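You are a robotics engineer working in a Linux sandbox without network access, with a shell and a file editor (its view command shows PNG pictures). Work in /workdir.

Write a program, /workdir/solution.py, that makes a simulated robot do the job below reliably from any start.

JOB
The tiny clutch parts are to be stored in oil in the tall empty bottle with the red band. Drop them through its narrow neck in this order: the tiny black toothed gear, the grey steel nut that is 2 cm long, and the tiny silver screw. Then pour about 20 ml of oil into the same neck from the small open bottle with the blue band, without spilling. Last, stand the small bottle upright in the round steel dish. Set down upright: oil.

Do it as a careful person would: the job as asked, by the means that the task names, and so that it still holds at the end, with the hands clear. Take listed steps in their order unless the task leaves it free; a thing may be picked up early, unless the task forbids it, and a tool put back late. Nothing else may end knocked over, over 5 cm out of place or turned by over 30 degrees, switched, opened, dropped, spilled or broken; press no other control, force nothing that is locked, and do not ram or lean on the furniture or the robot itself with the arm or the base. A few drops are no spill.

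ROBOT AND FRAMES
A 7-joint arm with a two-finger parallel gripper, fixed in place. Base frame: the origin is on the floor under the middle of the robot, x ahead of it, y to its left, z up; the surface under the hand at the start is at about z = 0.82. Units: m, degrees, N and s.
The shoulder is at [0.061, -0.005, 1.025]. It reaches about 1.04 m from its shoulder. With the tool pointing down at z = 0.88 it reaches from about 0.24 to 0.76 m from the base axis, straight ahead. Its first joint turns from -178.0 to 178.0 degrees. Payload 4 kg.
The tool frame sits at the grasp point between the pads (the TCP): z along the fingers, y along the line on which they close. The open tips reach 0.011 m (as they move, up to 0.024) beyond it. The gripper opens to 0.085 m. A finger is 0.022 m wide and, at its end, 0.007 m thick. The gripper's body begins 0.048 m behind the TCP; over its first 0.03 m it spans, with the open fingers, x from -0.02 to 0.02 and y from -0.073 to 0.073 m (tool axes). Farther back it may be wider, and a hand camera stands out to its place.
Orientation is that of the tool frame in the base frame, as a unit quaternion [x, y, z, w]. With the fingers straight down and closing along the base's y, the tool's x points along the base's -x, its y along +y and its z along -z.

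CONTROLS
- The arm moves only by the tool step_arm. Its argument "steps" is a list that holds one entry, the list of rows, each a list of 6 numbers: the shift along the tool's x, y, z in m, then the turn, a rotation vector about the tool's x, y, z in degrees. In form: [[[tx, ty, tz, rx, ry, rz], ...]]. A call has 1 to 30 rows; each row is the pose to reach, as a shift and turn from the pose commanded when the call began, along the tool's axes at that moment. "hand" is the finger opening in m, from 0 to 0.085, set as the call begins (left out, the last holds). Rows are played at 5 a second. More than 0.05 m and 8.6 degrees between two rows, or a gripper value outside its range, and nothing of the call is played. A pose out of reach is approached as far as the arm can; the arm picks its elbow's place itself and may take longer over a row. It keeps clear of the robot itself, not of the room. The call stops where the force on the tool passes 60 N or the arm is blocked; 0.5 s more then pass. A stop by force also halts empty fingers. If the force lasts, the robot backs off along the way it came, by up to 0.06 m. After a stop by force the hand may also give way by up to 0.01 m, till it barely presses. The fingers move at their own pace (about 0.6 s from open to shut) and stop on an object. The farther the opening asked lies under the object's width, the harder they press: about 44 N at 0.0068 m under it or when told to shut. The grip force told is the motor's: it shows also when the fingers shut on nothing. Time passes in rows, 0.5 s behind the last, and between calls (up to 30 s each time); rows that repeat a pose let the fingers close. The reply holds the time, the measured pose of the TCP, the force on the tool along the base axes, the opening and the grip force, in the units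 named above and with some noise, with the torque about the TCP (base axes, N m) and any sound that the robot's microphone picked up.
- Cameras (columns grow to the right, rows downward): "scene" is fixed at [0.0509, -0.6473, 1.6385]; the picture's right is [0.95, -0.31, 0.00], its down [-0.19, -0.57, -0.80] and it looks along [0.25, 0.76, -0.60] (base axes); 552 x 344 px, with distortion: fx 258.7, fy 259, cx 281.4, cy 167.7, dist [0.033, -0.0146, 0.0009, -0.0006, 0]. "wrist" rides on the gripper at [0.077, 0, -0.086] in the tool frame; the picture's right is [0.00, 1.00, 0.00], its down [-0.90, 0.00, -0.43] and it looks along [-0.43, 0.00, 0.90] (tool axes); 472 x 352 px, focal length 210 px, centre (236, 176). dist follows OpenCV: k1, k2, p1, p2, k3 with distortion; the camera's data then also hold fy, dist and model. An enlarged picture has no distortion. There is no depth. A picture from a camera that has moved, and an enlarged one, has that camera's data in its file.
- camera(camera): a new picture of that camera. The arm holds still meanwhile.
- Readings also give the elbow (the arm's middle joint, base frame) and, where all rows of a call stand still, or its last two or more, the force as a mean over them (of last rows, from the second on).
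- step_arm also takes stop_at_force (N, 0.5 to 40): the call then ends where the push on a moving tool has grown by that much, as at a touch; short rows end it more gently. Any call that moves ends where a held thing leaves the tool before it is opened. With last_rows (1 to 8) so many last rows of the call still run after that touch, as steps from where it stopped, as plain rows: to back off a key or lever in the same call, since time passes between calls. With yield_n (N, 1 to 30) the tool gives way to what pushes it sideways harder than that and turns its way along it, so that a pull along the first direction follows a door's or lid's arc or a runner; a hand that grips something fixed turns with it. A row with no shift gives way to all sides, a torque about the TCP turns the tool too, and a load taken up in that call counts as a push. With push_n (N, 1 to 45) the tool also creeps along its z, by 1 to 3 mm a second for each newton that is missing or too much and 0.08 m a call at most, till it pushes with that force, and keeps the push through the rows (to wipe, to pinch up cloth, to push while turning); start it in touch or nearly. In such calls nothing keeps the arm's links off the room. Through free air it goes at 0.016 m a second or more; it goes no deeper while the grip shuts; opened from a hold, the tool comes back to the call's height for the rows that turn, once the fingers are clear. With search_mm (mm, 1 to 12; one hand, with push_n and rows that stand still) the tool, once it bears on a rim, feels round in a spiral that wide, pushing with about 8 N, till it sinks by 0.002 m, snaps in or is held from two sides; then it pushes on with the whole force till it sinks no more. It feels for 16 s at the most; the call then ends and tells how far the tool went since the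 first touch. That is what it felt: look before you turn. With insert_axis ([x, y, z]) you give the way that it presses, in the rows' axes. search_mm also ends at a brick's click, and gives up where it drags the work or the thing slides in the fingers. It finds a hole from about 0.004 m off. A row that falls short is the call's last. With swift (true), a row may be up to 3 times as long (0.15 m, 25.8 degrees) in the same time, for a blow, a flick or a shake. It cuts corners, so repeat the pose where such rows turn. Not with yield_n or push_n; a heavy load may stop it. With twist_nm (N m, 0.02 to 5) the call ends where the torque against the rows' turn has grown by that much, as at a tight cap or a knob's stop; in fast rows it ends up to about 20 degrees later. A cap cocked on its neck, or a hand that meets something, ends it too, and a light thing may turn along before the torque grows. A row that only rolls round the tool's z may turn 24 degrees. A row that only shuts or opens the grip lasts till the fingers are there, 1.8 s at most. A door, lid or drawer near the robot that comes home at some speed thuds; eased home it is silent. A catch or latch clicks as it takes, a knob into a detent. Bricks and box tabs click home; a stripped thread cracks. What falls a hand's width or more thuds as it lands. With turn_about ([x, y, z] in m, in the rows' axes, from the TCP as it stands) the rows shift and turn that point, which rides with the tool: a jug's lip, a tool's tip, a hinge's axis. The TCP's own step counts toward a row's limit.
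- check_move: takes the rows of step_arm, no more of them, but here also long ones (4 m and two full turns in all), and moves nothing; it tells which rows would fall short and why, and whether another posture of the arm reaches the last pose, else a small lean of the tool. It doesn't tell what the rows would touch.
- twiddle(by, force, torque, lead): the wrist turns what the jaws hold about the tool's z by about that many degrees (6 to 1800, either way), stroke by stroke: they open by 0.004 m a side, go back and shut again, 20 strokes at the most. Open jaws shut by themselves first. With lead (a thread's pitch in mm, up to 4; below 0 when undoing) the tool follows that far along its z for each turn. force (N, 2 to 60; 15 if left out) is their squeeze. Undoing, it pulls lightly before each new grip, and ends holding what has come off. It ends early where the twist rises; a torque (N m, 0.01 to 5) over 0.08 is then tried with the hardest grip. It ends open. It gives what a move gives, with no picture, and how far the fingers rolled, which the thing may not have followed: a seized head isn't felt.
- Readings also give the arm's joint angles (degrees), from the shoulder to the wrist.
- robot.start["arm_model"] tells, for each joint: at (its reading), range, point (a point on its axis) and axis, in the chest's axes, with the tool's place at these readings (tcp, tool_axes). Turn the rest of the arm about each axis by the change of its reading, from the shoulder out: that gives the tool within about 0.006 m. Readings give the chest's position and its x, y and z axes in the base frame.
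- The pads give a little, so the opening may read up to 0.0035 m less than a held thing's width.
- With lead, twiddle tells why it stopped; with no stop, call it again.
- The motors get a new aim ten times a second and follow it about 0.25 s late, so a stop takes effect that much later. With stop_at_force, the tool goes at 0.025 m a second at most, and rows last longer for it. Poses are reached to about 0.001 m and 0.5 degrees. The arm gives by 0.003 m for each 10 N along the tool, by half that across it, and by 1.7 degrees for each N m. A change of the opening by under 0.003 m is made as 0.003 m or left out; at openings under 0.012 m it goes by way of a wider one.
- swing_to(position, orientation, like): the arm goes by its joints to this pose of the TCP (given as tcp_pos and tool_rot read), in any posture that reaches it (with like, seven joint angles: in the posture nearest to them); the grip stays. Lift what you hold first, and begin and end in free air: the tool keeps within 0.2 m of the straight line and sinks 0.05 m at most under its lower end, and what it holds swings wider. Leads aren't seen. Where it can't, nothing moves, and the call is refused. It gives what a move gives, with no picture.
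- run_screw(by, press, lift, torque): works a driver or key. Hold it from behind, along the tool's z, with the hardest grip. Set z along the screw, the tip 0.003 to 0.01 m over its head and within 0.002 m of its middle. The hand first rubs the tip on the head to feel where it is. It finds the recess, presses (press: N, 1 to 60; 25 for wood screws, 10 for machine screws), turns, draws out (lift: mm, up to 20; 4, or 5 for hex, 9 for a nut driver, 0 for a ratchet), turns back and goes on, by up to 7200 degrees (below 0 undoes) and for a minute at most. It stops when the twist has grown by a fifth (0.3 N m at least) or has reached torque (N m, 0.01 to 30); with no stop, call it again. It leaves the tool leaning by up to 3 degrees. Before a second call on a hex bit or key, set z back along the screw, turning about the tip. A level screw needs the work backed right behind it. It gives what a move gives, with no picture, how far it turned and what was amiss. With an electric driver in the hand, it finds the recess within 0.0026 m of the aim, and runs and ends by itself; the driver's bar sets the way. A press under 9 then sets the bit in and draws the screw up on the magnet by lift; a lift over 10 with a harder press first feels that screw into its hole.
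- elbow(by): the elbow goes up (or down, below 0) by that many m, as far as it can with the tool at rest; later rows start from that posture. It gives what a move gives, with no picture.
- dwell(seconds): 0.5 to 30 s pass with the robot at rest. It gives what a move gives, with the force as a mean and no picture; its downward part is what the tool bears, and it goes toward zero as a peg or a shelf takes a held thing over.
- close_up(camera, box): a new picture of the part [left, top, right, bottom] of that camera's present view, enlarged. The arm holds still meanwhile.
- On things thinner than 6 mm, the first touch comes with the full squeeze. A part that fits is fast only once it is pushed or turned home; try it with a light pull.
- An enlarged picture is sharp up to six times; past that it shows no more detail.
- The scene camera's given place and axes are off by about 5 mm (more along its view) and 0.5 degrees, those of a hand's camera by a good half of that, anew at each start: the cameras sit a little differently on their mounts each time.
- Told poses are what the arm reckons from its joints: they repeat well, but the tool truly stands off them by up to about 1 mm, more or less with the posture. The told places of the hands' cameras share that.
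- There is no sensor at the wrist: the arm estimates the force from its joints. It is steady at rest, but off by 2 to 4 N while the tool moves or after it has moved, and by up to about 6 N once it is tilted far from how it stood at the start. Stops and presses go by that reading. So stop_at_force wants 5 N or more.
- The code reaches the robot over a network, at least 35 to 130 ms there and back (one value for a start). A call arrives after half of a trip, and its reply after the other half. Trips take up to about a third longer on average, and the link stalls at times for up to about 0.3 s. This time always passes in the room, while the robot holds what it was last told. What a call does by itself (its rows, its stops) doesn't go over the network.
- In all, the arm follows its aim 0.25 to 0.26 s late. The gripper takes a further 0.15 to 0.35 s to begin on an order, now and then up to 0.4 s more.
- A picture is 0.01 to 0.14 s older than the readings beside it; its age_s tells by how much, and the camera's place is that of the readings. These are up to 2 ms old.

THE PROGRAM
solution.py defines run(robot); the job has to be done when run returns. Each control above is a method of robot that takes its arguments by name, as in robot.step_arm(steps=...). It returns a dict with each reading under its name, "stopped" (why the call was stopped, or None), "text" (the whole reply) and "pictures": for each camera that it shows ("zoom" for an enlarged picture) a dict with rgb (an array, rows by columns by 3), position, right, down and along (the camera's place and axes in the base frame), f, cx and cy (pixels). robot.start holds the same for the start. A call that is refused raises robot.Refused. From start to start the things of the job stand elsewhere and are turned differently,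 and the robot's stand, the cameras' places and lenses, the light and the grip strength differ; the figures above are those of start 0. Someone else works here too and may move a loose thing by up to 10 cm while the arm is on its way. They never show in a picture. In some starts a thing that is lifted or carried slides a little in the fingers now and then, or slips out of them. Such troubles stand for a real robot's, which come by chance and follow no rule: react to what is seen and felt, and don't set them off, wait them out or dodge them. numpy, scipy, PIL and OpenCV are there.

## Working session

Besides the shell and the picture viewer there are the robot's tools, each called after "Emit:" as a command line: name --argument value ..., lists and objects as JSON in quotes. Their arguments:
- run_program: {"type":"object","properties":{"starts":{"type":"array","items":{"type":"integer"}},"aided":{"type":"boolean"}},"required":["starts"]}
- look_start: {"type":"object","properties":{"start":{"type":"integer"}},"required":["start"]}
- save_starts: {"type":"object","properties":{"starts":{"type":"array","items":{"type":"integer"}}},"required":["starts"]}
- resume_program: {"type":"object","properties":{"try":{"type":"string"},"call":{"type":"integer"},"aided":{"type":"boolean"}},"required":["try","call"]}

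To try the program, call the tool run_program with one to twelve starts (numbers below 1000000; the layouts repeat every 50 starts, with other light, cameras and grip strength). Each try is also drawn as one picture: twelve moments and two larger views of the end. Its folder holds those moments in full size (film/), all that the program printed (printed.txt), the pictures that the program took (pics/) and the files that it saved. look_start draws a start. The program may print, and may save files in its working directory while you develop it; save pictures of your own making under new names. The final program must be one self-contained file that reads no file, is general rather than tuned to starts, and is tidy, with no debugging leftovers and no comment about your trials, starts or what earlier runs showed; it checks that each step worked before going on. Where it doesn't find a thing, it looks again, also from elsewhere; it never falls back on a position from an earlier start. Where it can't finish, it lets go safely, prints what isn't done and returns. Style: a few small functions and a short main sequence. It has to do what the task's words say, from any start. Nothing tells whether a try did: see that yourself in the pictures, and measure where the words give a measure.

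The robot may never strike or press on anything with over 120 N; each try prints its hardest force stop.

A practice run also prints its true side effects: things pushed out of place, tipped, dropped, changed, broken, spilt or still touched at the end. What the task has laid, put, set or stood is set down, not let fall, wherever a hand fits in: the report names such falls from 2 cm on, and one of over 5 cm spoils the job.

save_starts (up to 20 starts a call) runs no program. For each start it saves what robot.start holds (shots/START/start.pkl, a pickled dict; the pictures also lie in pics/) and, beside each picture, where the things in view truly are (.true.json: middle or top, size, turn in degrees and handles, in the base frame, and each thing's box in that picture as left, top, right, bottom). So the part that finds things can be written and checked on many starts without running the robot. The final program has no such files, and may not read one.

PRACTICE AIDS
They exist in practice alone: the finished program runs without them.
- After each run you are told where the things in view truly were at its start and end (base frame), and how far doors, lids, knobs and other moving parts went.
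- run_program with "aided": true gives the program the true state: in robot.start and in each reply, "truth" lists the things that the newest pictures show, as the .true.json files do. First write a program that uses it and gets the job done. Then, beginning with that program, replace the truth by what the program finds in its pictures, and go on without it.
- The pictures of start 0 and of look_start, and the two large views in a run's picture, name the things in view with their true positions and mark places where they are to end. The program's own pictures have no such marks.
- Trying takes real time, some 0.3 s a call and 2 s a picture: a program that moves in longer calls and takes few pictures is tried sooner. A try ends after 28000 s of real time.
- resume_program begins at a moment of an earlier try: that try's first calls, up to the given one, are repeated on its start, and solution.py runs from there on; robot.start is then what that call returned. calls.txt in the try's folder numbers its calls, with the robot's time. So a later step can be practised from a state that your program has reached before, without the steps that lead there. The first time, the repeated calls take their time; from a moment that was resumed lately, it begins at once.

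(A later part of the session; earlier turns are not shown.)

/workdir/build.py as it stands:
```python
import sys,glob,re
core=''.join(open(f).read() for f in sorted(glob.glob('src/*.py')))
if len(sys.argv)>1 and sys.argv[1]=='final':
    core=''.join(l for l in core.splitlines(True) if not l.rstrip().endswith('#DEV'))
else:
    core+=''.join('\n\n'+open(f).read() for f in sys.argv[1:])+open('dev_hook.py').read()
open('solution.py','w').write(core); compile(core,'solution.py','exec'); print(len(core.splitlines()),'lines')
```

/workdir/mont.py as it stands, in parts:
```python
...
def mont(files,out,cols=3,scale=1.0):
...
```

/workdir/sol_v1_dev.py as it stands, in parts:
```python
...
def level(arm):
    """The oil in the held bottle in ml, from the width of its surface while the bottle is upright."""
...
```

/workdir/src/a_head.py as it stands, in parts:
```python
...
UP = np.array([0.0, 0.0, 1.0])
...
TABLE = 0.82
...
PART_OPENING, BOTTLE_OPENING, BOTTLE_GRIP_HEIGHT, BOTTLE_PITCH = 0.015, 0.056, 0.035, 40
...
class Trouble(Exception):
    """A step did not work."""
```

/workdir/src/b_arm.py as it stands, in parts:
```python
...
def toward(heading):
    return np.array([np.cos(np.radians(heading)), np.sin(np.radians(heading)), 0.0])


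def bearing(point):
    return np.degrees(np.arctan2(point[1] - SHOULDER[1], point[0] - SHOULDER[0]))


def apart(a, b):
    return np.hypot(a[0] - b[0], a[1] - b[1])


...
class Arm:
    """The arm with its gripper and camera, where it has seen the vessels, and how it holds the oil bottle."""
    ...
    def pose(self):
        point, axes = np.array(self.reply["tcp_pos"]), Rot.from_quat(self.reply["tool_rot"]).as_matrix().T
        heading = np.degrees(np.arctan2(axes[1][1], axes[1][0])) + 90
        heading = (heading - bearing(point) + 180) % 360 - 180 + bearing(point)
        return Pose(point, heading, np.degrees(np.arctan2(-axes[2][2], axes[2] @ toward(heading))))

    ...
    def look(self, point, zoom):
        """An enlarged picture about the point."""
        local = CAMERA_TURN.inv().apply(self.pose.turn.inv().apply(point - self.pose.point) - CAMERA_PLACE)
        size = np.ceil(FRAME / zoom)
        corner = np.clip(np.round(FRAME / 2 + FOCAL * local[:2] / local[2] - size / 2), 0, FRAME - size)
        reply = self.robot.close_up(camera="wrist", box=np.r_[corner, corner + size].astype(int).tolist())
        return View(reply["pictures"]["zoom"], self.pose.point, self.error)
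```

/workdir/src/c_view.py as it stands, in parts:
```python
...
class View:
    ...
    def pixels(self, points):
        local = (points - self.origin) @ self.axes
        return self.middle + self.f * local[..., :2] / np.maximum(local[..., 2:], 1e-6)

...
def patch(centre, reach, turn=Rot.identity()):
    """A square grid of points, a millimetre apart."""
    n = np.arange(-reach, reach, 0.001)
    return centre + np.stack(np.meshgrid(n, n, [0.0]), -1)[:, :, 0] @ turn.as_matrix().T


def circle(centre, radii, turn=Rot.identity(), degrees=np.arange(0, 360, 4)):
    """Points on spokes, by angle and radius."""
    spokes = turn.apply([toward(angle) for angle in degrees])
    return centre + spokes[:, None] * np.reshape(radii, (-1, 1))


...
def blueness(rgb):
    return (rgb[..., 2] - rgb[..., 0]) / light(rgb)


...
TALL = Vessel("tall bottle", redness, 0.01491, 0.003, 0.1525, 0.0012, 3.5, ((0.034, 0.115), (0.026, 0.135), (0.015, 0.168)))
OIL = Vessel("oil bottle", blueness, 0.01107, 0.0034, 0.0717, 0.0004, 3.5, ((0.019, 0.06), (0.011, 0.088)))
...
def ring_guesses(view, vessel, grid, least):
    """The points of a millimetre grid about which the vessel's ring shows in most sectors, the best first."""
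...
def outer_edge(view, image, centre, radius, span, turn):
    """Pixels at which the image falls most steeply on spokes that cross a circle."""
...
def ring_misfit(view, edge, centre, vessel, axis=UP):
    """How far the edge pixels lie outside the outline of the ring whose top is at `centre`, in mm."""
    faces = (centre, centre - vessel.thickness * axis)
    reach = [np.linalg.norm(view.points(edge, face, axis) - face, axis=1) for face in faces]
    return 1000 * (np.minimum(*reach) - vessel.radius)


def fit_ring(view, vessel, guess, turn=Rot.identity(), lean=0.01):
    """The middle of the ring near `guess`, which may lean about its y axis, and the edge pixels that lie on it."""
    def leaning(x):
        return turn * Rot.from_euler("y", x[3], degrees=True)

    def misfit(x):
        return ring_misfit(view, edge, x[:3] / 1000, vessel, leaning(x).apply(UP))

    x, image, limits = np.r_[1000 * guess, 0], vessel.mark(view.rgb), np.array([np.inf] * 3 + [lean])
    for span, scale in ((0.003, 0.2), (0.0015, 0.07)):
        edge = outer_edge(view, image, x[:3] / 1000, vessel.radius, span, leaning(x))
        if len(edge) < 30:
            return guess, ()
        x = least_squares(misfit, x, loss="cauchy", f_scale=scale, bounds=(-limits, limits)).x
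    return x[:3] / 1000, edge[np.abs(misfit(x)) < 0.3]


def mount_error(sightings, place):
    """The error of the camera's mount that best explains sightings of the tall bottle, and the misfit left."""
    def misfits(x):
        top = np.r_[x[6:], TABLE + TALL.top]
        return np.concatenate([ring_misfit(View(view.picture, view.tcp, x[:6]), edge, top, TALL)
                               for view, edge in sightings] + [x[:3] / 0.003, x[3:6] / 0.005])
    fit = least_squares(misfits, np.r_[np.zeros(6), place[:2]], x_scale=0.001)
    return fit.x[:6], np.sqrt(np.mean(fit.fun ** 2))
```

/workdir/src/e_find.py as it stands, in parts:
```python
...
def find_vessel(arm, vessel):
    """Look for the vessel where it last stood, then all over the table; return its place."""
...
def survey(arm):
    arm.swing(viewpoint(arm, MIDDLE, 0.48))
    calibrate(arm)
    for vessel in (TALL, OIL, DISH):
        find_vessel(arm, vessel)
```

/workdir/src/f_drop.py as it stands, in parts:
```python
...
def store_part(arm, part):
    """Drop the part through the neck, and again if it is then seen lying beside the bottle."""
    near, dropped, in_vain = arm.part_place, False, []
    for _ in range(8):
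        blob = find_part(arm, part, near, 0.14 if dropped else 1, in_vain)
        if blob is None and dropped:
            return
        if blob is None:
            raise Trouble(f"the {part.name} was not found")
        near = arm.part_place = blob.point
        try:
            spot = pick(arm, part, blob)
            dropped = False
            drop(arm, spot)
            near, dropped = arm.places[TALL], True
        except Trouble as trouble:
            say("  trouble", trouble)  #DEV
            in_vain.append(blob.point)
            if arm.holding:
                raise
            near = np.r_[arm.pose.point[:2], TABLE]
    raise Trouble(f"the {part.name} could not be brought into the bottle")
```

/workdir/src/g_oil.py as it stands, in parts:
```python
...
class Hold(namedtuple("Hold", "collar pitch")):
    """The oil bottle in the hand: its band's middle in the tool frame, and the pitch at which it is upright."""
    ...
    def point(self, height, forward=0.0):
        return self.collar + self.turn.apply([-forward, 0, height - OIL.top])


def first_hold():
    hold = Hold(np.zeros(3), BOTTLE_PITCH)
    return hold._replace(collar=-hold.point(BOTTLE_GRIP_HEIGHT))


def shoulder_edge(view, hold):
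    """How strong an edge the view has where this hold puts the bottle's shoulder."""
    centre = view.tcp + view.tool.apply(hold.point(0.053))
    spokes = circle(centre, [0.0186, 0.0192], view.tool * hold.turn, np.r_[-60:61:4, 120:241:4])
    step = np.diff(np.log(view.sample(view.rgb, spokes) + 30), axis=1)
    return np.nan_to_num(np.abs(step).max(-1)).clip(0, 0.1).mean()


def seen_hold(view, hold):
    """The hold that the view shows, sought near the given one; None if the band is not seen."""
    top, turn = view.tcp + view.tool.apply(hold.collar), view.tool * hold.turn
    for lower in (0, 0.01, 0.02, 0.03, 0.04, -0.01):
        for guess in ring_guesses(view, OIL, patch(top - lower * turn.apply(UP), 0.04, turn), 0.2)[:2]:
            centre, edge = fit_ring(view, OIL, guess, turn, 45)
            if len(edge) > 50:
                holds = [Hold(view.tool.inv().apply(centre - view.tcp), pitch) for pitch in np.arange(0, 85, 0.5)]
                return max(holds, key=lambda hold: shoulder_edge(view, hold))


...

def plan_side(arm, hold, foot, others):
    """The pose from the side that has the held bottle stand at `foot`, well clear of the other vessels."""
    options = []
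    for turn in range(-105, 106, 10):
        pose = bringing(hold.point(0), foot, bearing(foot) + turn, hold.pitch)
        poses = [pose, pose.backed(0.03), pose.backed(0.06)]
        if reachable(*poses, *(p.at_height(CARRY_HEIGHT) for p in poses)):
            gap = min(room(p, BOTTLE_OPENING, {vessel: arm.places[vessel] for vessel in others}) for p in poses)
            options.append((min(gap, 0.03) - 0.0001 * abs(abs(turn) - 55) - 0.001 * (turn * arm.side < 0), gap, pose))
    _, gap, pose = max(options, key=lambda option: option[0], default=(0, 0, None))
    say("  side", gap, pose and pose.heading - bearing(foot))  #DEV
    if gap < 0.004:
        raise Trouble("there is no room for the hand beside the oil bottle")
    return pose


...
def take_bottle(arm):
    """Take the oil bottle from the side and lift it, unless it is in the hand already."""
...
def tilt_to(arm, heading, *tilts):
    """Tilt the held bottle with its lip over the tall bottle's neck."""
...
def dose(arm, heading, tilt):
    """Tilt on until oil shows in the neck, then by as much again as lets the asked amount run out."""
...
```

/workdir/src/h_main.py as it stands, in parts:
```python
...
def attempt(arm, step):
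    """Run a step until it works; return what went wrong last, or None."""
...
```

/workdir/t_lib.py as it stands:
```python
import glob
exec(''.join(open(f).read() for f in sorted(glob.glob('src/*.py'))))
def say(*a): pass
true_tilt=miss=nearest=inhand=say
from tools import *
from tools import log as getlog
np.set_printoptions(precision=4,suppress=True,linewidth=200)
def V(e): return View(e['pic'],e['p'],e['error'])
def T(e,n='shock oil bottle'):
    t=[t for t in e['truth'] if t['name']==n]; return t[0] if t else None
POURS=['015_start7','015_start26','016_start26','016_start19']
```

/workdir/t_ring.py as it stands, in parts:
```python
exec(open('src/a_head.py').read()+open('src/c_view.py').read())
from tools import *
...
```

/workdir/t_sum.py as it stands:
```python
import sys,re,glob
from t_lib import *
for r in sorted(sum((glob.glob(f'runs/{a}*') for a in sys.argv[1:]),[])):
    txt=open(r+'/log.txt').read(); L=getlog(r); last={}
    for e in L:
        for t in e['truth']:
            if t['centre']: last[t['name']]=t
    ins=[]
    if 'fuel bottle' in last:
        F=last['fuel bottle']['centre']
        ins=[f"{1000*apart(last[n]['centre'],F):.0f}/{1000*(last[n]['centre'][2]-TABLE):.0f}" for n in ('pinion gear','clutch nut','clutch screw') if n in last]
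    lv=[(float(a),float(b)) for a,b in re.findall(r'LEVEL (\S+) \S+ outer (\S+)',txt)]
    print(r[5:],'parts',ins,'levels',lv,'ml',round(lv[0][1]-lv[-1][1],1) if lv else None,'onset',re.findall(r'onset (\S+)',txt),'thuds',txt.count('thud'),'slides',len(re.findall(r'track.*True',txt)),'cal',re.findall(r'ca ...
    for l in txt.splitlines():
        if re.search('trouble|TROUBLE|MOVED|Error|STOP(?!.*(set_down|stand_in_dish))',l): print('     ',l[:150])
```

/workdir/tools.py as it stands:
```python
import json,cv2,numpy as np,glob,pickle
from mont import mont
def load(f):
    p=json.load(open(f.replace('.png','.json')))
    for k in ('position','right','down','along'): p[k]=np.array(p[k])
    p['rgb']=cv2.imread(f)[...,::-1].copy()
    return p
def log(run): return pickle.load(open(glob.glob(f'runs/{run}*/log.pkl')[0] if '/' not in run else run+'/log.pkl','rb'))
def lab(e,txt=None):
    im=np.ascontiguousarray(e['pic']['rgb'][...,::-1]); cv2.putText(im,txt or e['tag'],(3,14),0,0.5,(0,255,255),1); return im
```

View /workdir/m.png

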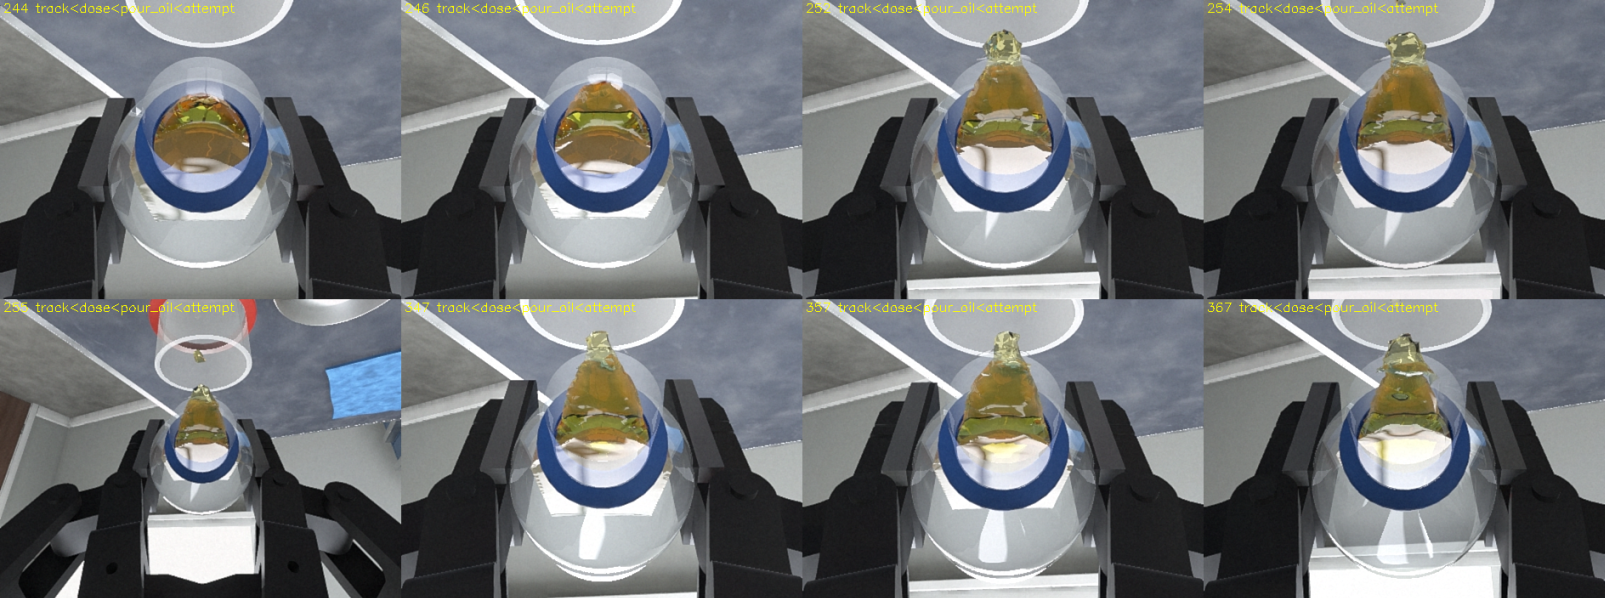

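```bash
cd /workdir && python - <<'E'
def sub(f,a,b):
    s=open(f).read(); assert s.count(a)==1,(f,a,s.count(a)); open(f,'w').write(s.replace(a,b))
def cut(f,a,b,new):
    s=open(f).read(); i=s.index(a); j=s.index(b,i) if b else len(s); open(f,'w').write(s[:i]+new+s[j:])
G='src/g_oil.py'
cut(G,'def seen_hold(','def plan_side(','''def new_hold(view, hold):
    """The hold that the view shows, sought all around the given one; None if the band is not seen."""
    top, turn = view.tcp + view.tool.apply(hold.collar), view.tool * hold.turn
    for lower in (0, 0.01, 0.02, 0.03, 0.04, -0.01):
        for centre in ring_guesses(view, OIL, patch(top - lower * turn.apply(UP), 0.04, turn), 0.2)[:2]:
            seen = hold
            for _ in range(3):
                centre, edge = fit_ring(view, OIL, centre, view.tool * seen.turn)
                holds = [Hold(view.tool.inv().apply(centre - view.tcp), pitch) for pitch in np.arange(0, 85, 0.5)]
                seen = max(holds, key=lambda hold: shoulder_edge(view, hold))
            if len(edge) > 40:
                return seen


def track(arm):
    """Look how the bottle sits in the hand; return the view, and whether it has slid."""
    top = arm.pose.point + arm.pose.turn.apply(arm.hold.collar)
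    view = arm.look(top, 2.5)
    centre, edge = fit_ring(view, OIL, top, view.tool * arm.hold.turn)
    slid = len(edge) <= 40 or np.linalg.norm(centre - top) > 0.0012
    if slid or not arm.firm:
        hold = new_hold(view, arm.hold) or new_hold(arm.look(top, 1.4), arm.hold)
        arm.hold = hold or arm.hold
        arm.firm = hold and abs(hold.pitch - BOTTLE_PITCH) < 22 and np.linalg.norm(hold.point(BOTTLE_GRIP_HEIGHT)) < 0.014
    say("  track", len(edge), 1000 * view.tool.inv().apply(centre - top), 1000 * arm.hold.collar, arm.hold.pitch, slid, "tilt", arm.pose.pitch - arm.hold.pitch, true_tilt())  #DEV
    if not (arm.firm and arm.holding):
        raise Trouble("the oil bottle does not stay in the hand as it was taken")
    return view, slid


''')
cut('src/c_view.py','def fit_ring(','def mount_error(','''def fit_ring(view, vessel, centre, turn=Rot.identity()):
    """The middle of the ring that is seen near `centre`, and the edge pixels that lie on it."""
    def misfit(middle):
        return ring_misfit(view, edge, middle, vessel, turn.apply(UP))

    for span, scale in ((0.003, 0.2), (0.0015, 0.07)):
        edge = outer_edge(view, vessel.mark(view.rgb), centre, vessel.radius, span, turn)
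        if len(edge) < 30:
            return centre, ()
        centre = least_squares(misfit, centre, loss="cauchy", f_scale=scale, x_scale=0.001).x
    return centre, edge[np.abs(misfit(centre)) < 0.3]


''')
E
cat > t_lean5.py <<'E'
from t_lib import *
import sys,time
from multiprocessing import Pool
def job(r):
    rng=np.random.default_rng(1); L=getlog(r); hold=None; rows=[]; sim=[]; notes=[]
    for k,e in enumerate(L):
        if not e['tag'].startswith('track') or not T(e) or e['pic']['f']<400: continue
        v=V(e); t=T(e)
        z=v.tool.apply([0,0,1]); x=v.tool.apply([1,0,0]); pitch=np.degrees(np.arctan2(-z[2],x[2]))
        if hold is None: hold=new_hold(v,first_hold())
        top=v.tcp+v.tool.apply(hold.collar); c,edge=fit_ring(v,OIL,top,v.tool*hold.turn); d=1000*np.linalg.norm(c-top)
        slid=len(edge)<=40 or d>1.2
        if slid: old=hold; hold=new_hold(v,hold) or hold
        tp=min((pitch-t['tilt'],pitch+t['tilt']),key=lambda p:abs(p-hold.pitch))
        if slid: notes.append(f"   {e['n']} tilt {t['tilt']} edges {len(edge)} d {d:.1f} pitch {old.pitch}->{hold.pitch} true {tp:.1f}")
        else: rows.append((len(edge),d,hold.pitch-tp))
        if k%5==0:
            p=hold.pitch+rng.uniform(-12,12); h=Hold(np.zeros(3),p); h=h._replace(collar=hold.point(0.035)-h.point(0.035)+rng.uniform(-0.006,0.006,3)*[1,0,1])
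            s=new_hold(v,h); sim.append((t['tilt'],99 if s is None else s.pitch-tp))
    rows=np.array(rows)
    return f"{r[5:]} minedges {rows[:,0].min():.0f} maxd {rows[:,1].max():.2f} err {rows[:,2].min():.1f}..{rows[:,2].max():.1f} sim bad {[(a,round(b,1)) for a,b in sim if abs(b)>2]} of {len(sim)}"+''.join('\n'+n for n in notes)
if __name__=='__main__':
    with Pool(6) as p:
        for o in p.map(job,sorted(sum((glob.glob(f'runs/{a}*') for a in sys.argv[1:]),[]))): print(o)
E
nproc; time OMP_NUM_THREADS=1 python t_lean5.py 019 020 022
```

```text
2
019_start21 minedges 69 maxd 0.57 err -0.5..0.7 sim bad [] of 9
019_start24 minedges 70 maxd 0.33 err -0.6..0.7 sim bad [] of 10
019_start26 minedges 67 maxd 0.69 err -1.0..1.0 sim bad [] of 10
019_start3 minedges 90 maxd 0.14 err -0.2..1.5 sim bad [(3, np.float64(2.0)), (3, np.float64(3.0))] of 2
   190 tilt 3 edges 90 d 29.6 pitch 39.5->38.5 true 36.7
019_start7 minedges 67 maxd 0.45 err -0.4..0.5 sim bad [] of 12
019_start8 minedges 69 maxd 0.70 err -0.7..1.0 sim bad [] of 10
020_start1 minedges 68 maxd 0.47 err -0.4..0.6 sim bad [] of 11
020_start13 minedges 67 maxd 0.55 err -0.8..1.3 sim bad [] of 10
   218 tilt 2 edges 90 d 1.4 pitch 40.0->38.0 true 38.2
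   315 tilt 3 edges 90 d 1.4 pitch 38.0->37.5 true 36.8
020_start15 minedges 65 maxd 0.76 err -0.6..0.5 sim bad [] of 10
020_start22 minedges 90 maxd 0.00 err -0.1..-0.1 sim bad [] of 0
   170 tilt 16 edges 0 d 1.5 pitch 39.5->56.0 true 56.1
020_start27 minedges 69 maxd 0.87 err -0.6..0.5 sim bad [] of 10
   270 tilt 8 edges 82 d 4.0 pitch 40.0->28.0 true 31.9
   272 tilt 4 edges 90 d 1.2 pitch 28.0->26.5 true 28.3
020_start3 minedges 71 maxd 0.99 err -0.9..2.8 sim bad [] of 8
   277 tilt 6 edges 90 d 3.8 pitch 40.0->37.0 true 34.0
020_start6 minedges 57 maxd 0.43 err -0.4..0.5 sim bad [] of 10
   276 tilt 0 edges 90 d 6.2 pitch 40.0->41.0 true 40.3
   278 tilt 2 edges 90 d 2.5 pitch 41.0->38.5 true 37.9
020_start8 minedges 69 maxd 0.63 err -0.8..0.5 sim bad [] of 9
022_start10 minedges 64 maxd 0.48 err -0.9..1.0 sim bad [] of 10
022_start11 minedges 67 maxd 0.42 err -0.8..0.2 sim bad [] of 11
022_start12 minedges 71 maxd 0.58 err -0.8..0.4 sim bad [] of 9
022_start14 minedges 71 maxd 0.60 err -0.6..0.4 sim bad [] of 10
022_start16 minedges 68 maxd 1.20 err -0.9..2.0 sim bad [] of 10
   184 tilt 53 edges 90 d 1.4 pitch 40.0->38.0 true 39.0
022_start17 minedges 70 maxd 0.44 err -0.4..0.6 sim bad [] of 11
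022_start18 minedges 72 maxd 0.39 err -0.8..0.5 sim bad [] of 10
022_start19 minedges 70 maxd 0.40 err -1.2..0.7 sim bad [] of 9
022_start2 minedges 44 maxd 0.98 err -1.1..1.4 sim bad [(92, np.float64(-2.2)), (92, np.float64(-6.4))] of 18
   240 tilt 79 edges 60 d 1.6 pitch 40.0->40.0 true 39.7
   275 tilt 0 edges 90 d 1.4 pitch 40.0->40.0 true 40.0
   282 tilt 6 edges 90 d 3.9 pitch 40.0->35.0 true 33.7
   339 tilt 83 edges 60 d 1.3 pitch 35.0->34.0 true 34.0
   365 tilt 92 edges 50 d 2.5 pitch 34.0->33.5 true 34.2
   379 tilt 1 edges 90 d 2.3 pitch 33.5->35.0 true 34.1
   387 tilt 0 edges 90 d 1.8 pitch 35.0->35.0 true 33.3
022_start4 minedges 69 maxd 0.87 err -0.5..0.8 sim bad [] of 9
   288 tilt 3 edges 90 d 1.7 pitch 40.0->37.0 true 37.1
   296 tilt 5 edges 90 d 2.3 pitch 37.0->36.5 true 32.5
   298 tilt 7 edges 70 d 2.0 pitch 36.5->27.5 true 28.9
022_start5 minedges 63 maxd 0.41 err -1.0..0.8 sim bad [] of 8
   249 tilt 0 edges 90 d 4.5 pitch 39.5->40.0 true 39.5
022_start9 minedges 72 maxd 0.50 err -0.7..0.3 sim bad [] of 10
real	0m51.288s
user	1m38.534s
sys	0m1.262s
```

```bash
cd /workdir && python - <<'E'
def sub(f,a,b):
    s=open(f).read(); assert s.count(a)==1,(f,a,s.count(a)); open(f,'w').write(s.replace(a,b))
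sub('src/f_drop.py','''            near = np.r_[arm.pose.point[:2], TABLE]
''','''            near = np.r_[arm.pose.point[:2], TABLE]
            dropped = apart(near, arm.places[TALL]) < 0.015
''')
E
cat > dev_dose.py <<'E'
def dev_main(robot):
    arm=Arm(robot); survey(arm)
    def go(arm):
        take_bottle(arm)
        heading = bearing(find_vessel(arm, TALL)) + 85 * arm.side
        level(arm)
        arm.places[TALL]=arm.places[TALL]-0.075*toward(heading)
        for tilt in (0,20,40,52,62):
            track(arm); tilt_to(arm,heading,tilt)
        dose(arm,heading,62)
        tilt_to(arm,heading,60,40,0)
        level(arm)
    say(attempt(arm,go))
E
python build.py dev_dose.py
```

```text
955 lines
```

Emit:
run_program --starts '[5,16,18,8,2]' --aided true

```text
start 5: the program ran to its end; ended at 284 s after 330 calls; force stops 0; side effects: oil bottle tipped; spilled 20 ml or g; oil bottle is still touched; something was spilt; picture: runs/023_start5/film.png
truly, at the start (base frame, m): fuel bottle middle [0.385, -0.138, 0.904], turned -173.0 degrees; shock oil bottle middle [0.439, 0.208, 0.864], turned -44.0 degrees; steel parts dish middle [0.56, -0.159, 0.832], turned -2.0 degrees
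truly, at the end (base frame, m): fuel bottle middle [0.385, -0.138, 0.904], turned -173.0 degrees; shock oil bottle middle [0.329, -0.247, 0.998], turned -36.0 degrees; steel parts dish middle [0.56, -0.159, 0.832], turned -2.0 degrees; nitro engine middle [0.702, -0.137, 0.865], turned -110.0 degrees
truly, parts that move: front belt pulley turns from 0 (shut) to 360 (open) degrees: 1.4 at the start, 1.4 to 1.4 on the way, 1.4 at the end; rear belt pulley turns from 0 (shut) to 360 (open) degrees: 1.9 at the start, 1.9 to 1.9 on the way, 1.9 at the end; front left suspension arm turns from 0 (shut) to 4 (open) degrees: -0 at the start, -0 to -0 on the way, -0 at the end; tank lid turns from 0 (shut) to 85 (open) degrees: -0 at the start, -0 to -0 on the way, -0 at the end; front right suspension arm turns from 0 (shut) to 4 (open) degrees: -0 at the start, -0 to -0 on the way, -0 at the end; rear left suspension arm turns from 0 (shut) to 4 (open) degrees: -0 at the start, -0 to -0 on the way, -0 at the end

start 16: the program ran to its end; ended at 160 s after 143 calls; force stops 0; side effects: spilled 19 ml or g; oil bottle is still touched; something was spilt; picture: runs/023_start16/film.png
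truly, at the start (base frame, m): fuel bottle middle [0.374, 0.027, 0.904], turned 27.0 degrees; shock oil bottle middle [0.434, 0.261, 0.864], turned 89.0 degrees; steel parts dish middle [0.55, -0.272, 0.832], turned 55.0 degrees
truly, at the end (base frame, m): fuel bottle middle [0.374, 0.027, 0.904], turned 27.0 degrees; clutch nut middle [0.669, 0.154, 0.83], turned -80.0 degrees; shock oil bottle middle [0.297, 0.248, 1.079], turned 42.0 degrees; steel parts dish middle [0.55, -0.272, 0.832], turned 55.0 degrees; front foam wheel middle [0.616, 0.273, 0.85], turned -57.0 degrees; front left suspension arm middle [0.652, 0.289, 0.841], turned to -0.0 degrees (shut 0.0, open 4.0); exhaust coupler middle [0.655, 0.215, 0.833], turned -90.0 degrees; front belt pulley middle [0.671, 0.237, 0.842], turned to 1.4 degrees (shut 0.0, open 360.0); exhaust coupler middle [0.668, 0.2, 0.833], turned -90.0 degrees
truly, parts that move: front belt pulley turns from 0 (shut) to 360 (open) degrees: 1.4 at the start, 1.4 to 1.4 on the way, 1.4 at the end; front left suspension arm turns from 0 (shut) to 4 (open) degrees: -0 at the start, -0 to -0 on the way, -0 at the end; rear belt pulley turns from 0 (shut) to 360 (open) degrees: 1.9 at the start, 1.9 to 1.9 on the way, 1.9 at the end; rear left suspension arm turns from 0 (shut) to 4 (open) degrees: -0 at the start, -0 to -0 on the way, -0 at the end; brake lever turns from 0 (shut) to 25 (open) degrees: -0 at the start, -0 to -0 on the way, -0 at the end; spur gear turns from 0 (shut) to 360 (open) degrees: 1.9 at the start, 1.9 to 1.9 on the way, 1.9 at the end; rear right suspension arm turns from 0 (shut) to 4 (open) degrees: -0 at the start, -0 to -0 on the way, -0 at the end; tank lid turns from 0 (shut) to 85 (open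) degrees: -0 at the start, -0 to -0 on the way, -0 at the end

start 18: the program ran to its end; ended at 149 s after 146 calls; force stops 0; side effects: spilled 19 ml or g; oil bottle is still touched; something was spilt; picture: runs/023_start18/film.png
truly, at the start (base frame, m): fuel bottle middle [0.436, -0.22, 0.904], turned 96.0 degrees; shock oil bottle middle [0.446, 0.184, 0.864], turned 118.0 degrees; steel parts dish middle [0.548, -0.158, 0.832], turned -85.0 degrees; front foam wheel middle [0.616, 0.223, 0.85], turned -57.0 degrees
truly, at the end (base frame, m): fuel bottle middle [0.436, -0.22, 0.904], turned 96.0 degrees; shock oil bottle middle [0.51, 0.002, 1.079], turned 31.0 degrees; steel parts dish middle [0.548, -0.158, 0.832], turned -85.0 degrees; cup washer middle [0.683, 0.051, 0.821], turned -90.0 degrees; flywheel middle [0.695, 0.096, 0.826], turned -54.0 degrees; clutch bell middle [0.722, 0.058, 0.833], turned -90.0 degrees; nitro engine middle [0.702, -0.137, 0.865], turned -110.0 degrees; front foam wheel middle [0.616, 0.223, 0.85], turned -57.0 degrees; rear foam wheel middle [0.759, 0.004, 0.85], turned -57.0 degrees; battery box lid middle [0.718, 0.16, 0.86], turned -57.0 degrees; fuel tank middle [0.75, 0.183, 0.861], turned -57.0 degrees; model car middle [0.741, 0.178, 0.88], turned -57.0 degrees; body mount middle [0.793, 0.252, 0.857], turned 46.0 degrees; parts bag middle [0.827, 0.18, 0.848], turned -90.0 degrees; spare dish wheel middle [0.892, 0.174, 0.905], turned -82.0 degrees
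truly, parts that move: rear belt pulley turns from 0 (shut) to 360 (open) degrees: 1.9 at the start, 1.9 to 1.9 on the way, 1.9 at the end; rear left suspension arm turns from 0 (shut) to 4 (open) degrees: -0 at the start, -0 to -0 on the way, -0 at the end; brake lever turns from 0 (shut) to 25 (open) degrees: -0 at the start, -0 to -0 on the way, -0 at the end; tank lid turns from 0 (shut) to 85 (open) degrees: -0 at the start, -0 to -0 on the way, -0 at the end; front left suspension arm turns from 0 (shut) to 4 (open) degrees: -0 at the start, -0 to -0 on the way, -0 at the end; front belt pulley turns from 0 (shut) to 360 (open) degrees: 1.4 at the start, 1.4 to 1.4 on the way, 1.4 at the end; front right suspension arm turns from 0 (shut) to 4 (open) degrees: -0 at the start, -0 to -0 on the way, -0 at the end

start 8: the program ran to its end; ended at 159 s after 151 calls; force stops 0; side effects: spilled 20 ml or g; oil bottle is still touched; something was spilt; picture: runs/023_start8/film.png
truly, at the start (base frame, m): fuel bottle middle [0.492, 0.046, 0.904], turned -160.0 degrees; shock oil bottle middle [0.446, 0.306, 0.864], turned 90.0 degrees; steel parts dish middle [0.541, -0.399, 0.832], turned -62.0 degrees
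truly, at the end (base frame, m): fuel bottle middle [0.492, 0.046, 0.904], turned -160.0 degrees; clutch nut middle [0.669, 0.055, 0.83], turned -80.0 degrees; shock oil bottle middle [0.419, 0.269, 1.08], turned 37.0 degrees; steel parts dish middle [0.541, -0.399, 0.832], turned -62.0 degrees; wheel nut middle [0.608, 0.168, 0.85], turned -57.0 degrees; front foam wheel middle [0.616, 0.173, 0.85], turned -57.0 degrees; front left steering knuckle middle [0.624, 0.178, 0.85], turned to -0.0 degrees (shut -18.0, open 18.0); front left suspension arm middle [0.652, 0.189, 0.841], turned to -0.0 degrees (shut 0.0, open 4.0); front left tie rod middle [0.67, 0.168, 0.849], turned to 0.0 degrees (shut -20.0, open 20.0); front belt pulley middle [0.671, 0.137, 0.842], turned to 1.4 degrees (shut 0.0, open 360.0); exhaust coupler middle [0.655, 0.115, 0.833], turned -90.0 degrees; exhaust coupler middle [0.667, 0.1, 0.833], turned -90.0 degrees; front right suspension arm middle [0.725, 0.236, 0.841], turned to -0.0 degrees (shut 0.0, open 4.0); front right steering knuckle middle [0.743, 0.256, 0.85], turned to -0.0 degrees (shut -18.0, open 18.0); front right tie rod middle [0.738, 0.213, 0.849], turned to 0.0 degrees (shut -20.0, open 20.0); front foam wheel middle [0.751, 0.261, 0.85], turned -57.0 degrees
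truly, parts that move: front left steering knuckle turns from -18 (shut) to 18 (open) degrees: -0 at the start, -0 to -0 on the way, -0 at the end; front left suspension arm turns from 0 (shut) to 4 (open) degrees: -0 at the start, -0 to -0 on the way, -0 at the end; tank lid turns from 0 (shut) to 85 (open) degrees: -0 at the start, -0 to -0 on the way, -0 at the end; rear belt pulley turns from 0 (shut) to 360 (open) degrees: 1.9 at the start, 1.9 to 1.9 on the way, 1.9 at the end; front belt pulley turns from 0 (shut) to 360 (open) degrees: 1.4 at the start, 1.4 to 1.4 on the way, 1.4 at the end; front right suspension arm turns from 0 (shut) to 4 (open) degrees: -0 at the start, -0 to -0 on the way, -0 at the end; front right tie rod turns from -20 (shut) to 20 (open) degrees: 0 at the start, 0 to 0 on the way, 0 at the end; front right steering knuckle turns from -18 (shut) to 18 (open) degrees: -0 at the start, -0 to -0 on the way, -0 at the end

start 2: the program ran to its end; ended at 183 s after 176 calls; force stops 0; side effects: spilled 13 ml or g; oil bottle is still touched; something was spilt; picture: runs/023_start2/film.png
truly, at the start (base frame, m): fuel bottle middle [0.506, -0.175, 0.904], turned 87.0 degrees; shock oil bottle middle [0.515, 0.304, 0.864], turned 9.0 degrees; steel parts dish middle [0.577, -0.294, 0.832], turned -14.0 degrees
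truly, at the end (base frame, m): fuel bottle middle [0.506, -0.175, 0.904], turned 87.0 degrees; shock oil bottle middle [0.379, -0.372, 1.078], turned -21.0 degrees; steel parts dish middle [0.577, -0.294, 0.832], turned -14.0 degrees; bench scale tare button middle [0.694, -0.42, 0.839], slid to -0.0 (shut 0.0, open 0.002); shop rag middle [0.663, -0.567, 0.823], its own corners [[0.558, -0.469, 0.823], [0.563, -0.666, 0.823], [0.761, -0.662, 0.824], [0.757, -0.465, 0.823]], 100% lying open
truly, parts that move: rear belt pulley turns from 0 (shut) to 360 (open) degrees: 1.9 at the start, 1.9 to 1.9 on the way, 1.9 at the end; rear left suspension arm turns from 0 (shut) to 4 (open) degrees: -0 at the start, -0 to -0 on the way, -0 at the end; bench scale tare button slides from 0 (shut) to 2 (open) mm: -0 at the start, -0 to -0 on the way, -0 at the end; front left suspension arm turns from 0 (shut) to 4 (open) degrees: -0 at the start, -0 to -0 on the way, -0 at the end; tank lid turns from 0 (shut) to 85 (open) degrees: -0 at the start, -0 to -0 on the way, -0 at the end; front right suspension arm turns from 0 (shut) to 4 (open) degrees: -0 at the start, -0 to -0 on the way, -0 at the end; tyre sander switch slides from 0 (shut) to 12 (open) mm: 0 at the start, 0 to 0 on the way, 0 at the end
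```

```bash
cd /workdir && python t_sum.py 023; for s in 5 2; do echo == $s; sed -n '/gripped bottle/,$p' runs/023_start$s/log.txt | cut -c1-150 | awk '/blue/{printf " b%s",$2; next} {printf "\n%s",$0}' | grep -v "False tilt [1-6]" | head -$([ $s = 5 ] && echo 44 || echo 62); done
```

```text
023_start16 parts ['302/4', '321/10', '249/2'] levels [(53.0, 53.0), (35.0, 35.0)] ml 18.0 onset ['76'] thuds 0 slides 0 cal ['0.1537 6'] end 143 160.1
023_start18 parts ['378/4', '399/10', '366/2'] levels [(43.5, 43.5), (25.0, 25.0)] ml 18.5 onset ['80'] thuds 0 slides 1 cal ['0.1183 6'] end 146 148.8
023_start2 parts ['347/4', '368/10', '349/2'] levels [(43.0, 43.0), (22.5, 22.5)] ml 20.5 onset ['80'] thuds 0 slides 5 cal ['0.1576 6'] end 176 183.2
023_start5 parts ['352/4', '373/10', '320/2'] levels [(52.0, 52.0), (35.25, 35.25), (35.75, 35.75)] ml 16.2 onset ['76'] thuds 0 slides 8 cal ['0.102 6'] end 330 284.1
      TROUBLE the oil bottle does not stay in the hand as it was taken
        STOP 43 play<let_go<attempt<dev_main stopped in row 5: the force on the tool changed by as much as was aske [0.4418, 0.2051, 0.8724]
      TROUBLE too little oil has run out
      TROUBLE too little oil has run out
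      TROUBLE too little oil has run out
023_start8 parts ['162/4', '177/10', '90/2'] levels [(45.5, 45.5), (25.75, 25.75)] ml 19.8 onset ['80'] thuds 0 slides 0 cal ['0.1177 6'] end 151 159.4
== 5

  gripped bottle 0.0369 41.4
  track 90 [-1.294  -0.1502 -0.0594] [ 26.8671  -0.1349 -23.5943] 40 True tilt 0.1022 0
  track 0 [0. 0. 0.] [  9.9279  -0.7076 -16.8259] 46.5 True tilt -6.401 7
TROUBLE the oil bottle does not stay in the hand as it was taken
  STOP 43 play<let_go<attempt<dev_main stopped in row 5: the force on the tool changed by as much as was aske [0.4418, 0.2051, 0.8724]
  sight oil bottle 1 [1.0081] 90 [0.4 0.2] 0.3
  side 0.05271 55
  sight oil bottle 1 [1.0078] 90 [ 0.5 -0.2] 0.4
  gripped bottle 0.0375 42.3
  track 90 [ 0.3386 -0.4221 -0.2835] [ 28.4064  -0.5299 -23.8283] 40.5 False tilt -0.1373 0
  track 90 [-3.759  -0.1899  2.8723] [ 24.7155  -0.5461 -20.9828] 40 True tilt -0.1326 1
  sight tall bottle 1 [0.7666] 61 [ 0.5 -1.1] 0.6
  track 90 [0.0204 0.0081 0.0626] [ 24.7155  -0.5461 -20.9828] 40 False tilt -0.327 1
  track 90 [ 0.0073 -0.0853  0.067 ] [ 24.7155  -0.5461 -20.9828] 40 False tilt 0.1033 1
LEVEL 52 0.03378 outer 52
  track 90 [ 0.006  -0.0879  0.0683] [ 24.7155  -0.5461 -20.9828] 40 False tilt 0.1033 1
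  track 90 [-0.0085  0.1944  0.0433] [ 24.7155  -0.5461 -20.9828] 40 False tilt 0.3164 0
  track 84 [-0.2245  0.0657  0.3318] [ 24.7155  -0.5461 -20.9828] 40 False tilt 71.15 71 b0.1956
  track 87 [-0.216   0.0559  0.3149] [ 24.7155  -0.5461 -20.9828] 40 False tilt 71.81 71 b0.1962
  track 81 [-0.1845  0.0306  0.3768] [ 24.7155  -0.5461 -20.9828] 40 False tilt 73.12 73 b0.182
  track 78 [-0.2828  0.0409  0.3417] [ 24.7155  -0.5461 -20.9828] 40 False tilt 74.06 74 b0.1794
  track 68 [-0.2244  0.1364  0.3651] [ 24.7155  -0.5461 -20.9828] 40 False tilt 75.06 75 b0.1209
  track 66 [-0.272   0.1019  0.3453] [ 24.7155  -0.5461 -20.9828] 40 False tilt 76.11 76 b-7.36e-05
  onset 76 88.56
  track 65 [-0.2859  0.0507  0.3679] [ 24.7155  -0.5461 -20.9828] 40 False tilt 76.81 76
  track 60 [-0.2678  0.0127  0.3931] [ 24.7155  -0.5461 -20.9828] 40 False tilt 78.05 78
  track 54 [-0.2509  0.0999  0.3775] [ 24.7155  -0.5461 -20.9828] 40 False tilt 78.95 79
  track 52 [-0.2529  0.0916  0.4408] [ 24.7155  -0.5461 -20.9828] 40 False tilt 80 80
  track 48 [-0.3161  0.0882  0.4262] [ 24.7155  -0.5461 -20.9828] 40 False tilt 81.21 81
  track 57 [-0.7075 -0.0254  1.6081] [ 24.0144  -0.5074 -19.4791] 39.5 True tilt 82.04 81
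  track 57 [ 0.1838  0.0386 -0.1128] [ 24.0144  -0.5074 -19.4791] 39.5 False tilt 83.05 82
  track 59 [ 0.164  -0.0066 -0.145 ] [ 24.0144  -0.5074 -19.4791] 39.5 False tilt 84.09 83
  track 59 [ 0.0807 -0.011  -0.0027] [ 24.0144  -0.5074 -19.4791] 39.5 False tilt 84.99 84
  track 60 [-0.0116 -0.0463  0.1076] [ 24.0144  -0.5074 -19.4791] 39.5 False tilt 86.09 85
  track 54 [ 0.0443 -0.0291  0.0192] [ 24.0144  -0.5074 -19.4791] 39.5 False tilt 87.18 86
  track 54 [ 0.0547 -0.0341  0.0186] [ 24.0144  -0.5074 -19.4791] 39.5 False tilt 87.9 87
  track 53 [ 0.0302 -0.0358  0.1063] [ 24.0144  -0.5074 -19.4791] 39.5 False tilt 88.31 87
  track 53 [-0.7547 -0.1551  0.7465] [ 24.0144  -0.5074 -19.4791] 39.5 False tilt 88.54 88
  track 52 [-0.0266 -0.0161  0.0885] [ 24.0144  -0.5074 -19.4791] 39.5 False tilt 89.06 88
  track 50 [-0.0393 -0.0162  0.1536] [ 24.0144  -0.5074 -19.4791] 39.5 False tilt 88.31 87
  track 55 [-0.019  -0.0086  0.046 ] [ 24.0144  -0.5074 -19.4791] 39.5 False tilt 88.44 88
  track 64 [ 0.1821  0.0237 -0.0693] [ 24.0144  -0.5074 -19.4791] 39.5 False tilt 81.87 81
  track 63 [ 0.2795  0.0065 -0.2531] [ 24.0144  -0.5074 -19.4791] 39.5 False tilt 81.75 81 b-0.01065
== 2

  gripped bottle 0.0368 25.3
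  track 90 [-0.7696 -0.0388  0.5386] [ 27.4224  -0.0328 -22.9601] 40 False tilt 0.05883 0
  track 90 [-0.0811 -0.007  -0.0226] [ 27.4224  -0.0328 -22.9601] 40 False tilt -0.0138 0
  sight tall bottle 1 [0.7865] 53 [-1.1  0.1] 1
  track 90 [-0.3398  0.1007 -0.2884] [ 27.4224  -0.0328 -22.9601] 40 False tilt 0.1399 0
  track 90 [-0.3563  0.104  -0.2694] [ 27.4224  -0.0328 -22.9601] 40 False tilt 0.1399 0
LEVEL 43 0.02797 outer 43
  track 90 [-0.3493  0.1037 -0.2683] [ 27.4224  -0.0328 -22.9601] 40 False tilt 0.1399 0
  track 90 [-0.3192  0.1177 -0.2165] [ 27.4224  -0.0328 -22.9601] 40 False tilt -0.1262 0
  track 72 [-0.6276  0.1983  0.0877] [ 27.4224  -0.0328 -22.9601] 40 False tilt 71.14 71 b0.1913
  track 67 [-0.628   0.1706  0.1154] [ 27.4224  -0.0328 -22.9601] 40 False tilt 72.22 72 b0.1879
  track 68 [-0.5979  0.0946  0.1715] [ 27.4224  -0.0328 -22.9601] 40 False tilt 72.85 73 b0.1782
  track 64 [-0.6159  0.1396  0.152 ] [ 27.4224  -0.0328 -22.9601] 40 False tilt 74.01 74 b0.1609
  track 59 [-0.5988  0.2008  0.1406] [ 27.4224  -0.0328 -22.9601] 40 False tilt 75.13 75 b0.1551
  track 56 [-0.5647  0.1369  0.1661] [ 27.4224  -0.0328 -22.9601] 40 False tilt 75.78 76 b0.1523
  track 53 [-0.5876  0.1391  0.1373] [ 27.4224  -0.0328 -22.9601] 40 False tilt 76.89 77 b0.1501
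  track 50 [-0.6261  0.1168  0.1928] [ 27.4224  -0.0328 -22.9601] 40 False tilt 78.17 78 b0.1446
  track 62 [-0.8861  0.128   1.0296] [ 26.5684   0.0456 -21.898 ] 40 True tilt 78.86 79
  track 60 [ 0.2245  0.0827 -0.9232] [ 26.5684   0.0456 -21.898 ] 40 False tilt 75.26 75 b0.1557
  track 61 [ 0.2021  0.0388 -0.8669] [ 26.5684   0.0456 -21.898 ] 40 False tilt 75.95 76 b0.1559
  track 54 [ 0.2232  0.0753 -0.8888] [ 26.5684   0.0456 -21.898 ] 40 False tilt 77.03 77 b0.1525
  track 52 [ 0.1926  0.04   -0.8745] [ 26.5684   0.0456 -21.898 ] 40 False tilt 78.04 78 b0.1478
  track 47 [ 0.2159  0.0224 -0.796 ] [ 26.5684   0.0456 -21.898 ] 40 False tilt 78.92 79 b0.1447
  track 57 [2.7754 0.0292 2.0574] [ 29.5687   0.0258 -19.9484] 37.5 True tilt 82.58 84
  track 66 [-0.0049 -0.0075 -0.0801] [ 29.5687   0.0258 -19.9484] 37.5 False tilt 76.02 77 b0.1254
  track 67 [-0.0329  0.0563 -0.1452] [ 29.5687   0.0258 -19.9484] 37.5 False tilt 76.87 78 b0.1425
  track 66 [ 0.0017 -0.0385 -0.0591] [ 29.5687   0.0258 -19.9484] 37.5 False tilt 77.74 79 b0.124
  track 61 [ 0.012   0.0502 -0.0344] [ 29.5687   0.0258 -19.9484] 37.5 False tilt 79.45 81 b0.1108
  track 63 [ 0.009   0.0572 -0.0485] [ 29.5687   0.0258 -19.9484] 37.5 False tilt 79.45 81 b-0.162
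  onset 80 92.56
  track 56 [-0.0477  0.0368 -0.0477] [ 29.5687   0.0258 -19.9484] 37.5 False tilt 81.14 82
  track 57 [-0.0216  0.0498 -0.0518] [ 29.5687   0.0258 -19.9484] 37.5 False tilt 82.28 83
  track 51 [-0.0331  0.0298 -0.0304] [ 29.5687   0.0258 -19.9484] 37.5 False tilt 82.96 84
  track 46 [-0.0617  0.0296 -0.0463] [ 29.5687   0.0258 -19.9484] 37.5 False tilt 84.12 85
  track 45 [-0.044   0.0309 -0.0003] [ 29.5687   0.0258 -19.9484] 37.5 False tilt 84.82 86
  track 61 [-0.3468  0.0676  1.0079] [ 29.5687   0.0258 -19.9484] 37.5 False tilt 86.07 87
  track 63 [-0.3142 -0.0146  1.0494] [ 29.5687   0.0258 -19.9484] 37.5 False tilt 86.75 88
  track 66 [-0.4094  0.0503  1.0743] [ 29.5687   0.0258 -19.9484] 37.5 False tilt 88.36 89
  track 64 [-0.5847  0.0042  1.3849] [ 29.3439  -0.0045 -18.9847] 25.5 True tilt 100.7 90
  track 51 [ 0.6347  0.1361 -1.7039] [ 29.8332   0.041  -20.257 ] 34.5 True tilt 80.9 79
  track 67 [-0.3291 -0.0327  1.0075] [ 29.8332   0.041  -20.257 ] 34.5 False tilt 91.28 90
  track 66 [-0.3853 -0.0382  0.9956] [ 29.8332   0.041  -20.257 ] 34.5 False tilt 92.09 90
  track 67 [-0.4155  0.0484  1.0868] [ 29.8332   0.041  -20.257 ] 34.5 False tilt 92.04 90
  track 67 [-0.4305 -0.0503  1.0497] [ 29.8332   0.041  -20.257 ] 34.5 False tilt 92.83 91
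  track 67 [-0.4009 -0.0463  1.0695] [ 29.8332   0.041  -20.257 ] 34.5 False tilt 92.74 91
  track 66 [-0.3317 -0.0867  1.0464] [ 29.8332   0.041  -20.257 ] 34.5 False tilt 92.34 91
  track 68 [-0.3908 -0.0495  1.0736] [ 29.8332   0.041  -20.257 ] 34.5 False tilt 92.74 91
  track 62 [-0.1169 -0.0036  0.1804] [ 29.8332   0.041  -20.257 ] 34.5 False tilt 85.61 84
  track 63 [-0.1258 -0.0118  0.189 ] [ 29.8332   0.041  -20.257 ] 34.5 False tilt 85.71 84 b0.1179
  track 90 [-0.2265  0.1119  1.1592] [ 29.8332   0.041  -20.257 ] 34.5 False tilt 0.3281 2
  track 90 [-0.1753 -0.1416  1.2433] [ 30.0786  -0.0273 -19.4914] 30 True tilt 4.465 2
LEVEL 22.5 0.02166 outer 22.5
None
end 176 183.2
```

```bash
cd /workdir; cat > t_lean6.py <<'E'
from t_lib import *
L=getlog('runs/023_start2')
es=[e for e in L if e['tag'].startswith('track') and T(e) and T(e)['tilt']>=84]
print([(e['n'],T(e)['tilt']) for e in es])
ims=[]
hold=Hold(np.array([29.57,0.03,-19.95])/1000,36.3)
for e in (es[4],es[7],es[12]):
    v=V(e); im=np.ascontiguousarray(v.picture['rgb'][...,::-1]).copy()
    top=v.tcp+v.tool.apply(hold.collar)
    ed=outer_edge(v,blueness(v.rgb),top,OIL.radius,0.0015,v.tool*hold.turn)
    im=cv2.resize(im,None,fx=2,fy=2,interpolation=cv2.INTER_CUBIC)
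    for p in ed: cv2.circle(im,tuple(int(round(2*x+.5)) for x in p),1,(0,255,255),-1)
    for p in v.pixels(circle(v.tcp+v.tool.apply(hold.point(0.053)),[0.0189],v.tool*hold.turn,range(0,360,10)))[:,0]: cv2.circle(im,tuple(int(round(2*x+.5)) for x in p),1,(0,0,255),-1)
    ims.append(im[60:,200:740])
    print([int(1000*shoulder_edge(v,hold._replace(pitch=p))) for p in range(20,50)])
mont(ims,'m.png',3,1)
E
python t_lean6.py
```

```text
[(122, 84), (138, 84), (140, 85), (142, 86), (144, 87), (146, 88), (148, 89), (150, 90), (154, 90), (156, 90), (158, 90), (160, 91), (162, 91), (164, 91), (166, 91), (168, 84), (170, 84)]
[59, 61, 70, 69, 68, 66, 67, 67, 65, 55, 51, 61, 60, 63, 74, 72, 72, 82, 76, 52, 39, 37, 41, 38, 31, 33, 31, 29, 31, 36]
[65, 64, 75, 69, 67, 65, 66, 71, 78, 65, 53, 65, 72, 69, 76, 65, 76, 81, 63, 50, 47, 44, 43, 35, 33, 28, 34, 33, 33, 33]
[67, 67, 58, 63, 65, 67, 71, 71, 74, 64, 55, 63, 73, 68, 76, 73, 80, 80, 62, 48, 39, 40, 43, 39, 29, 33, 30, 28, 31, 30]
```

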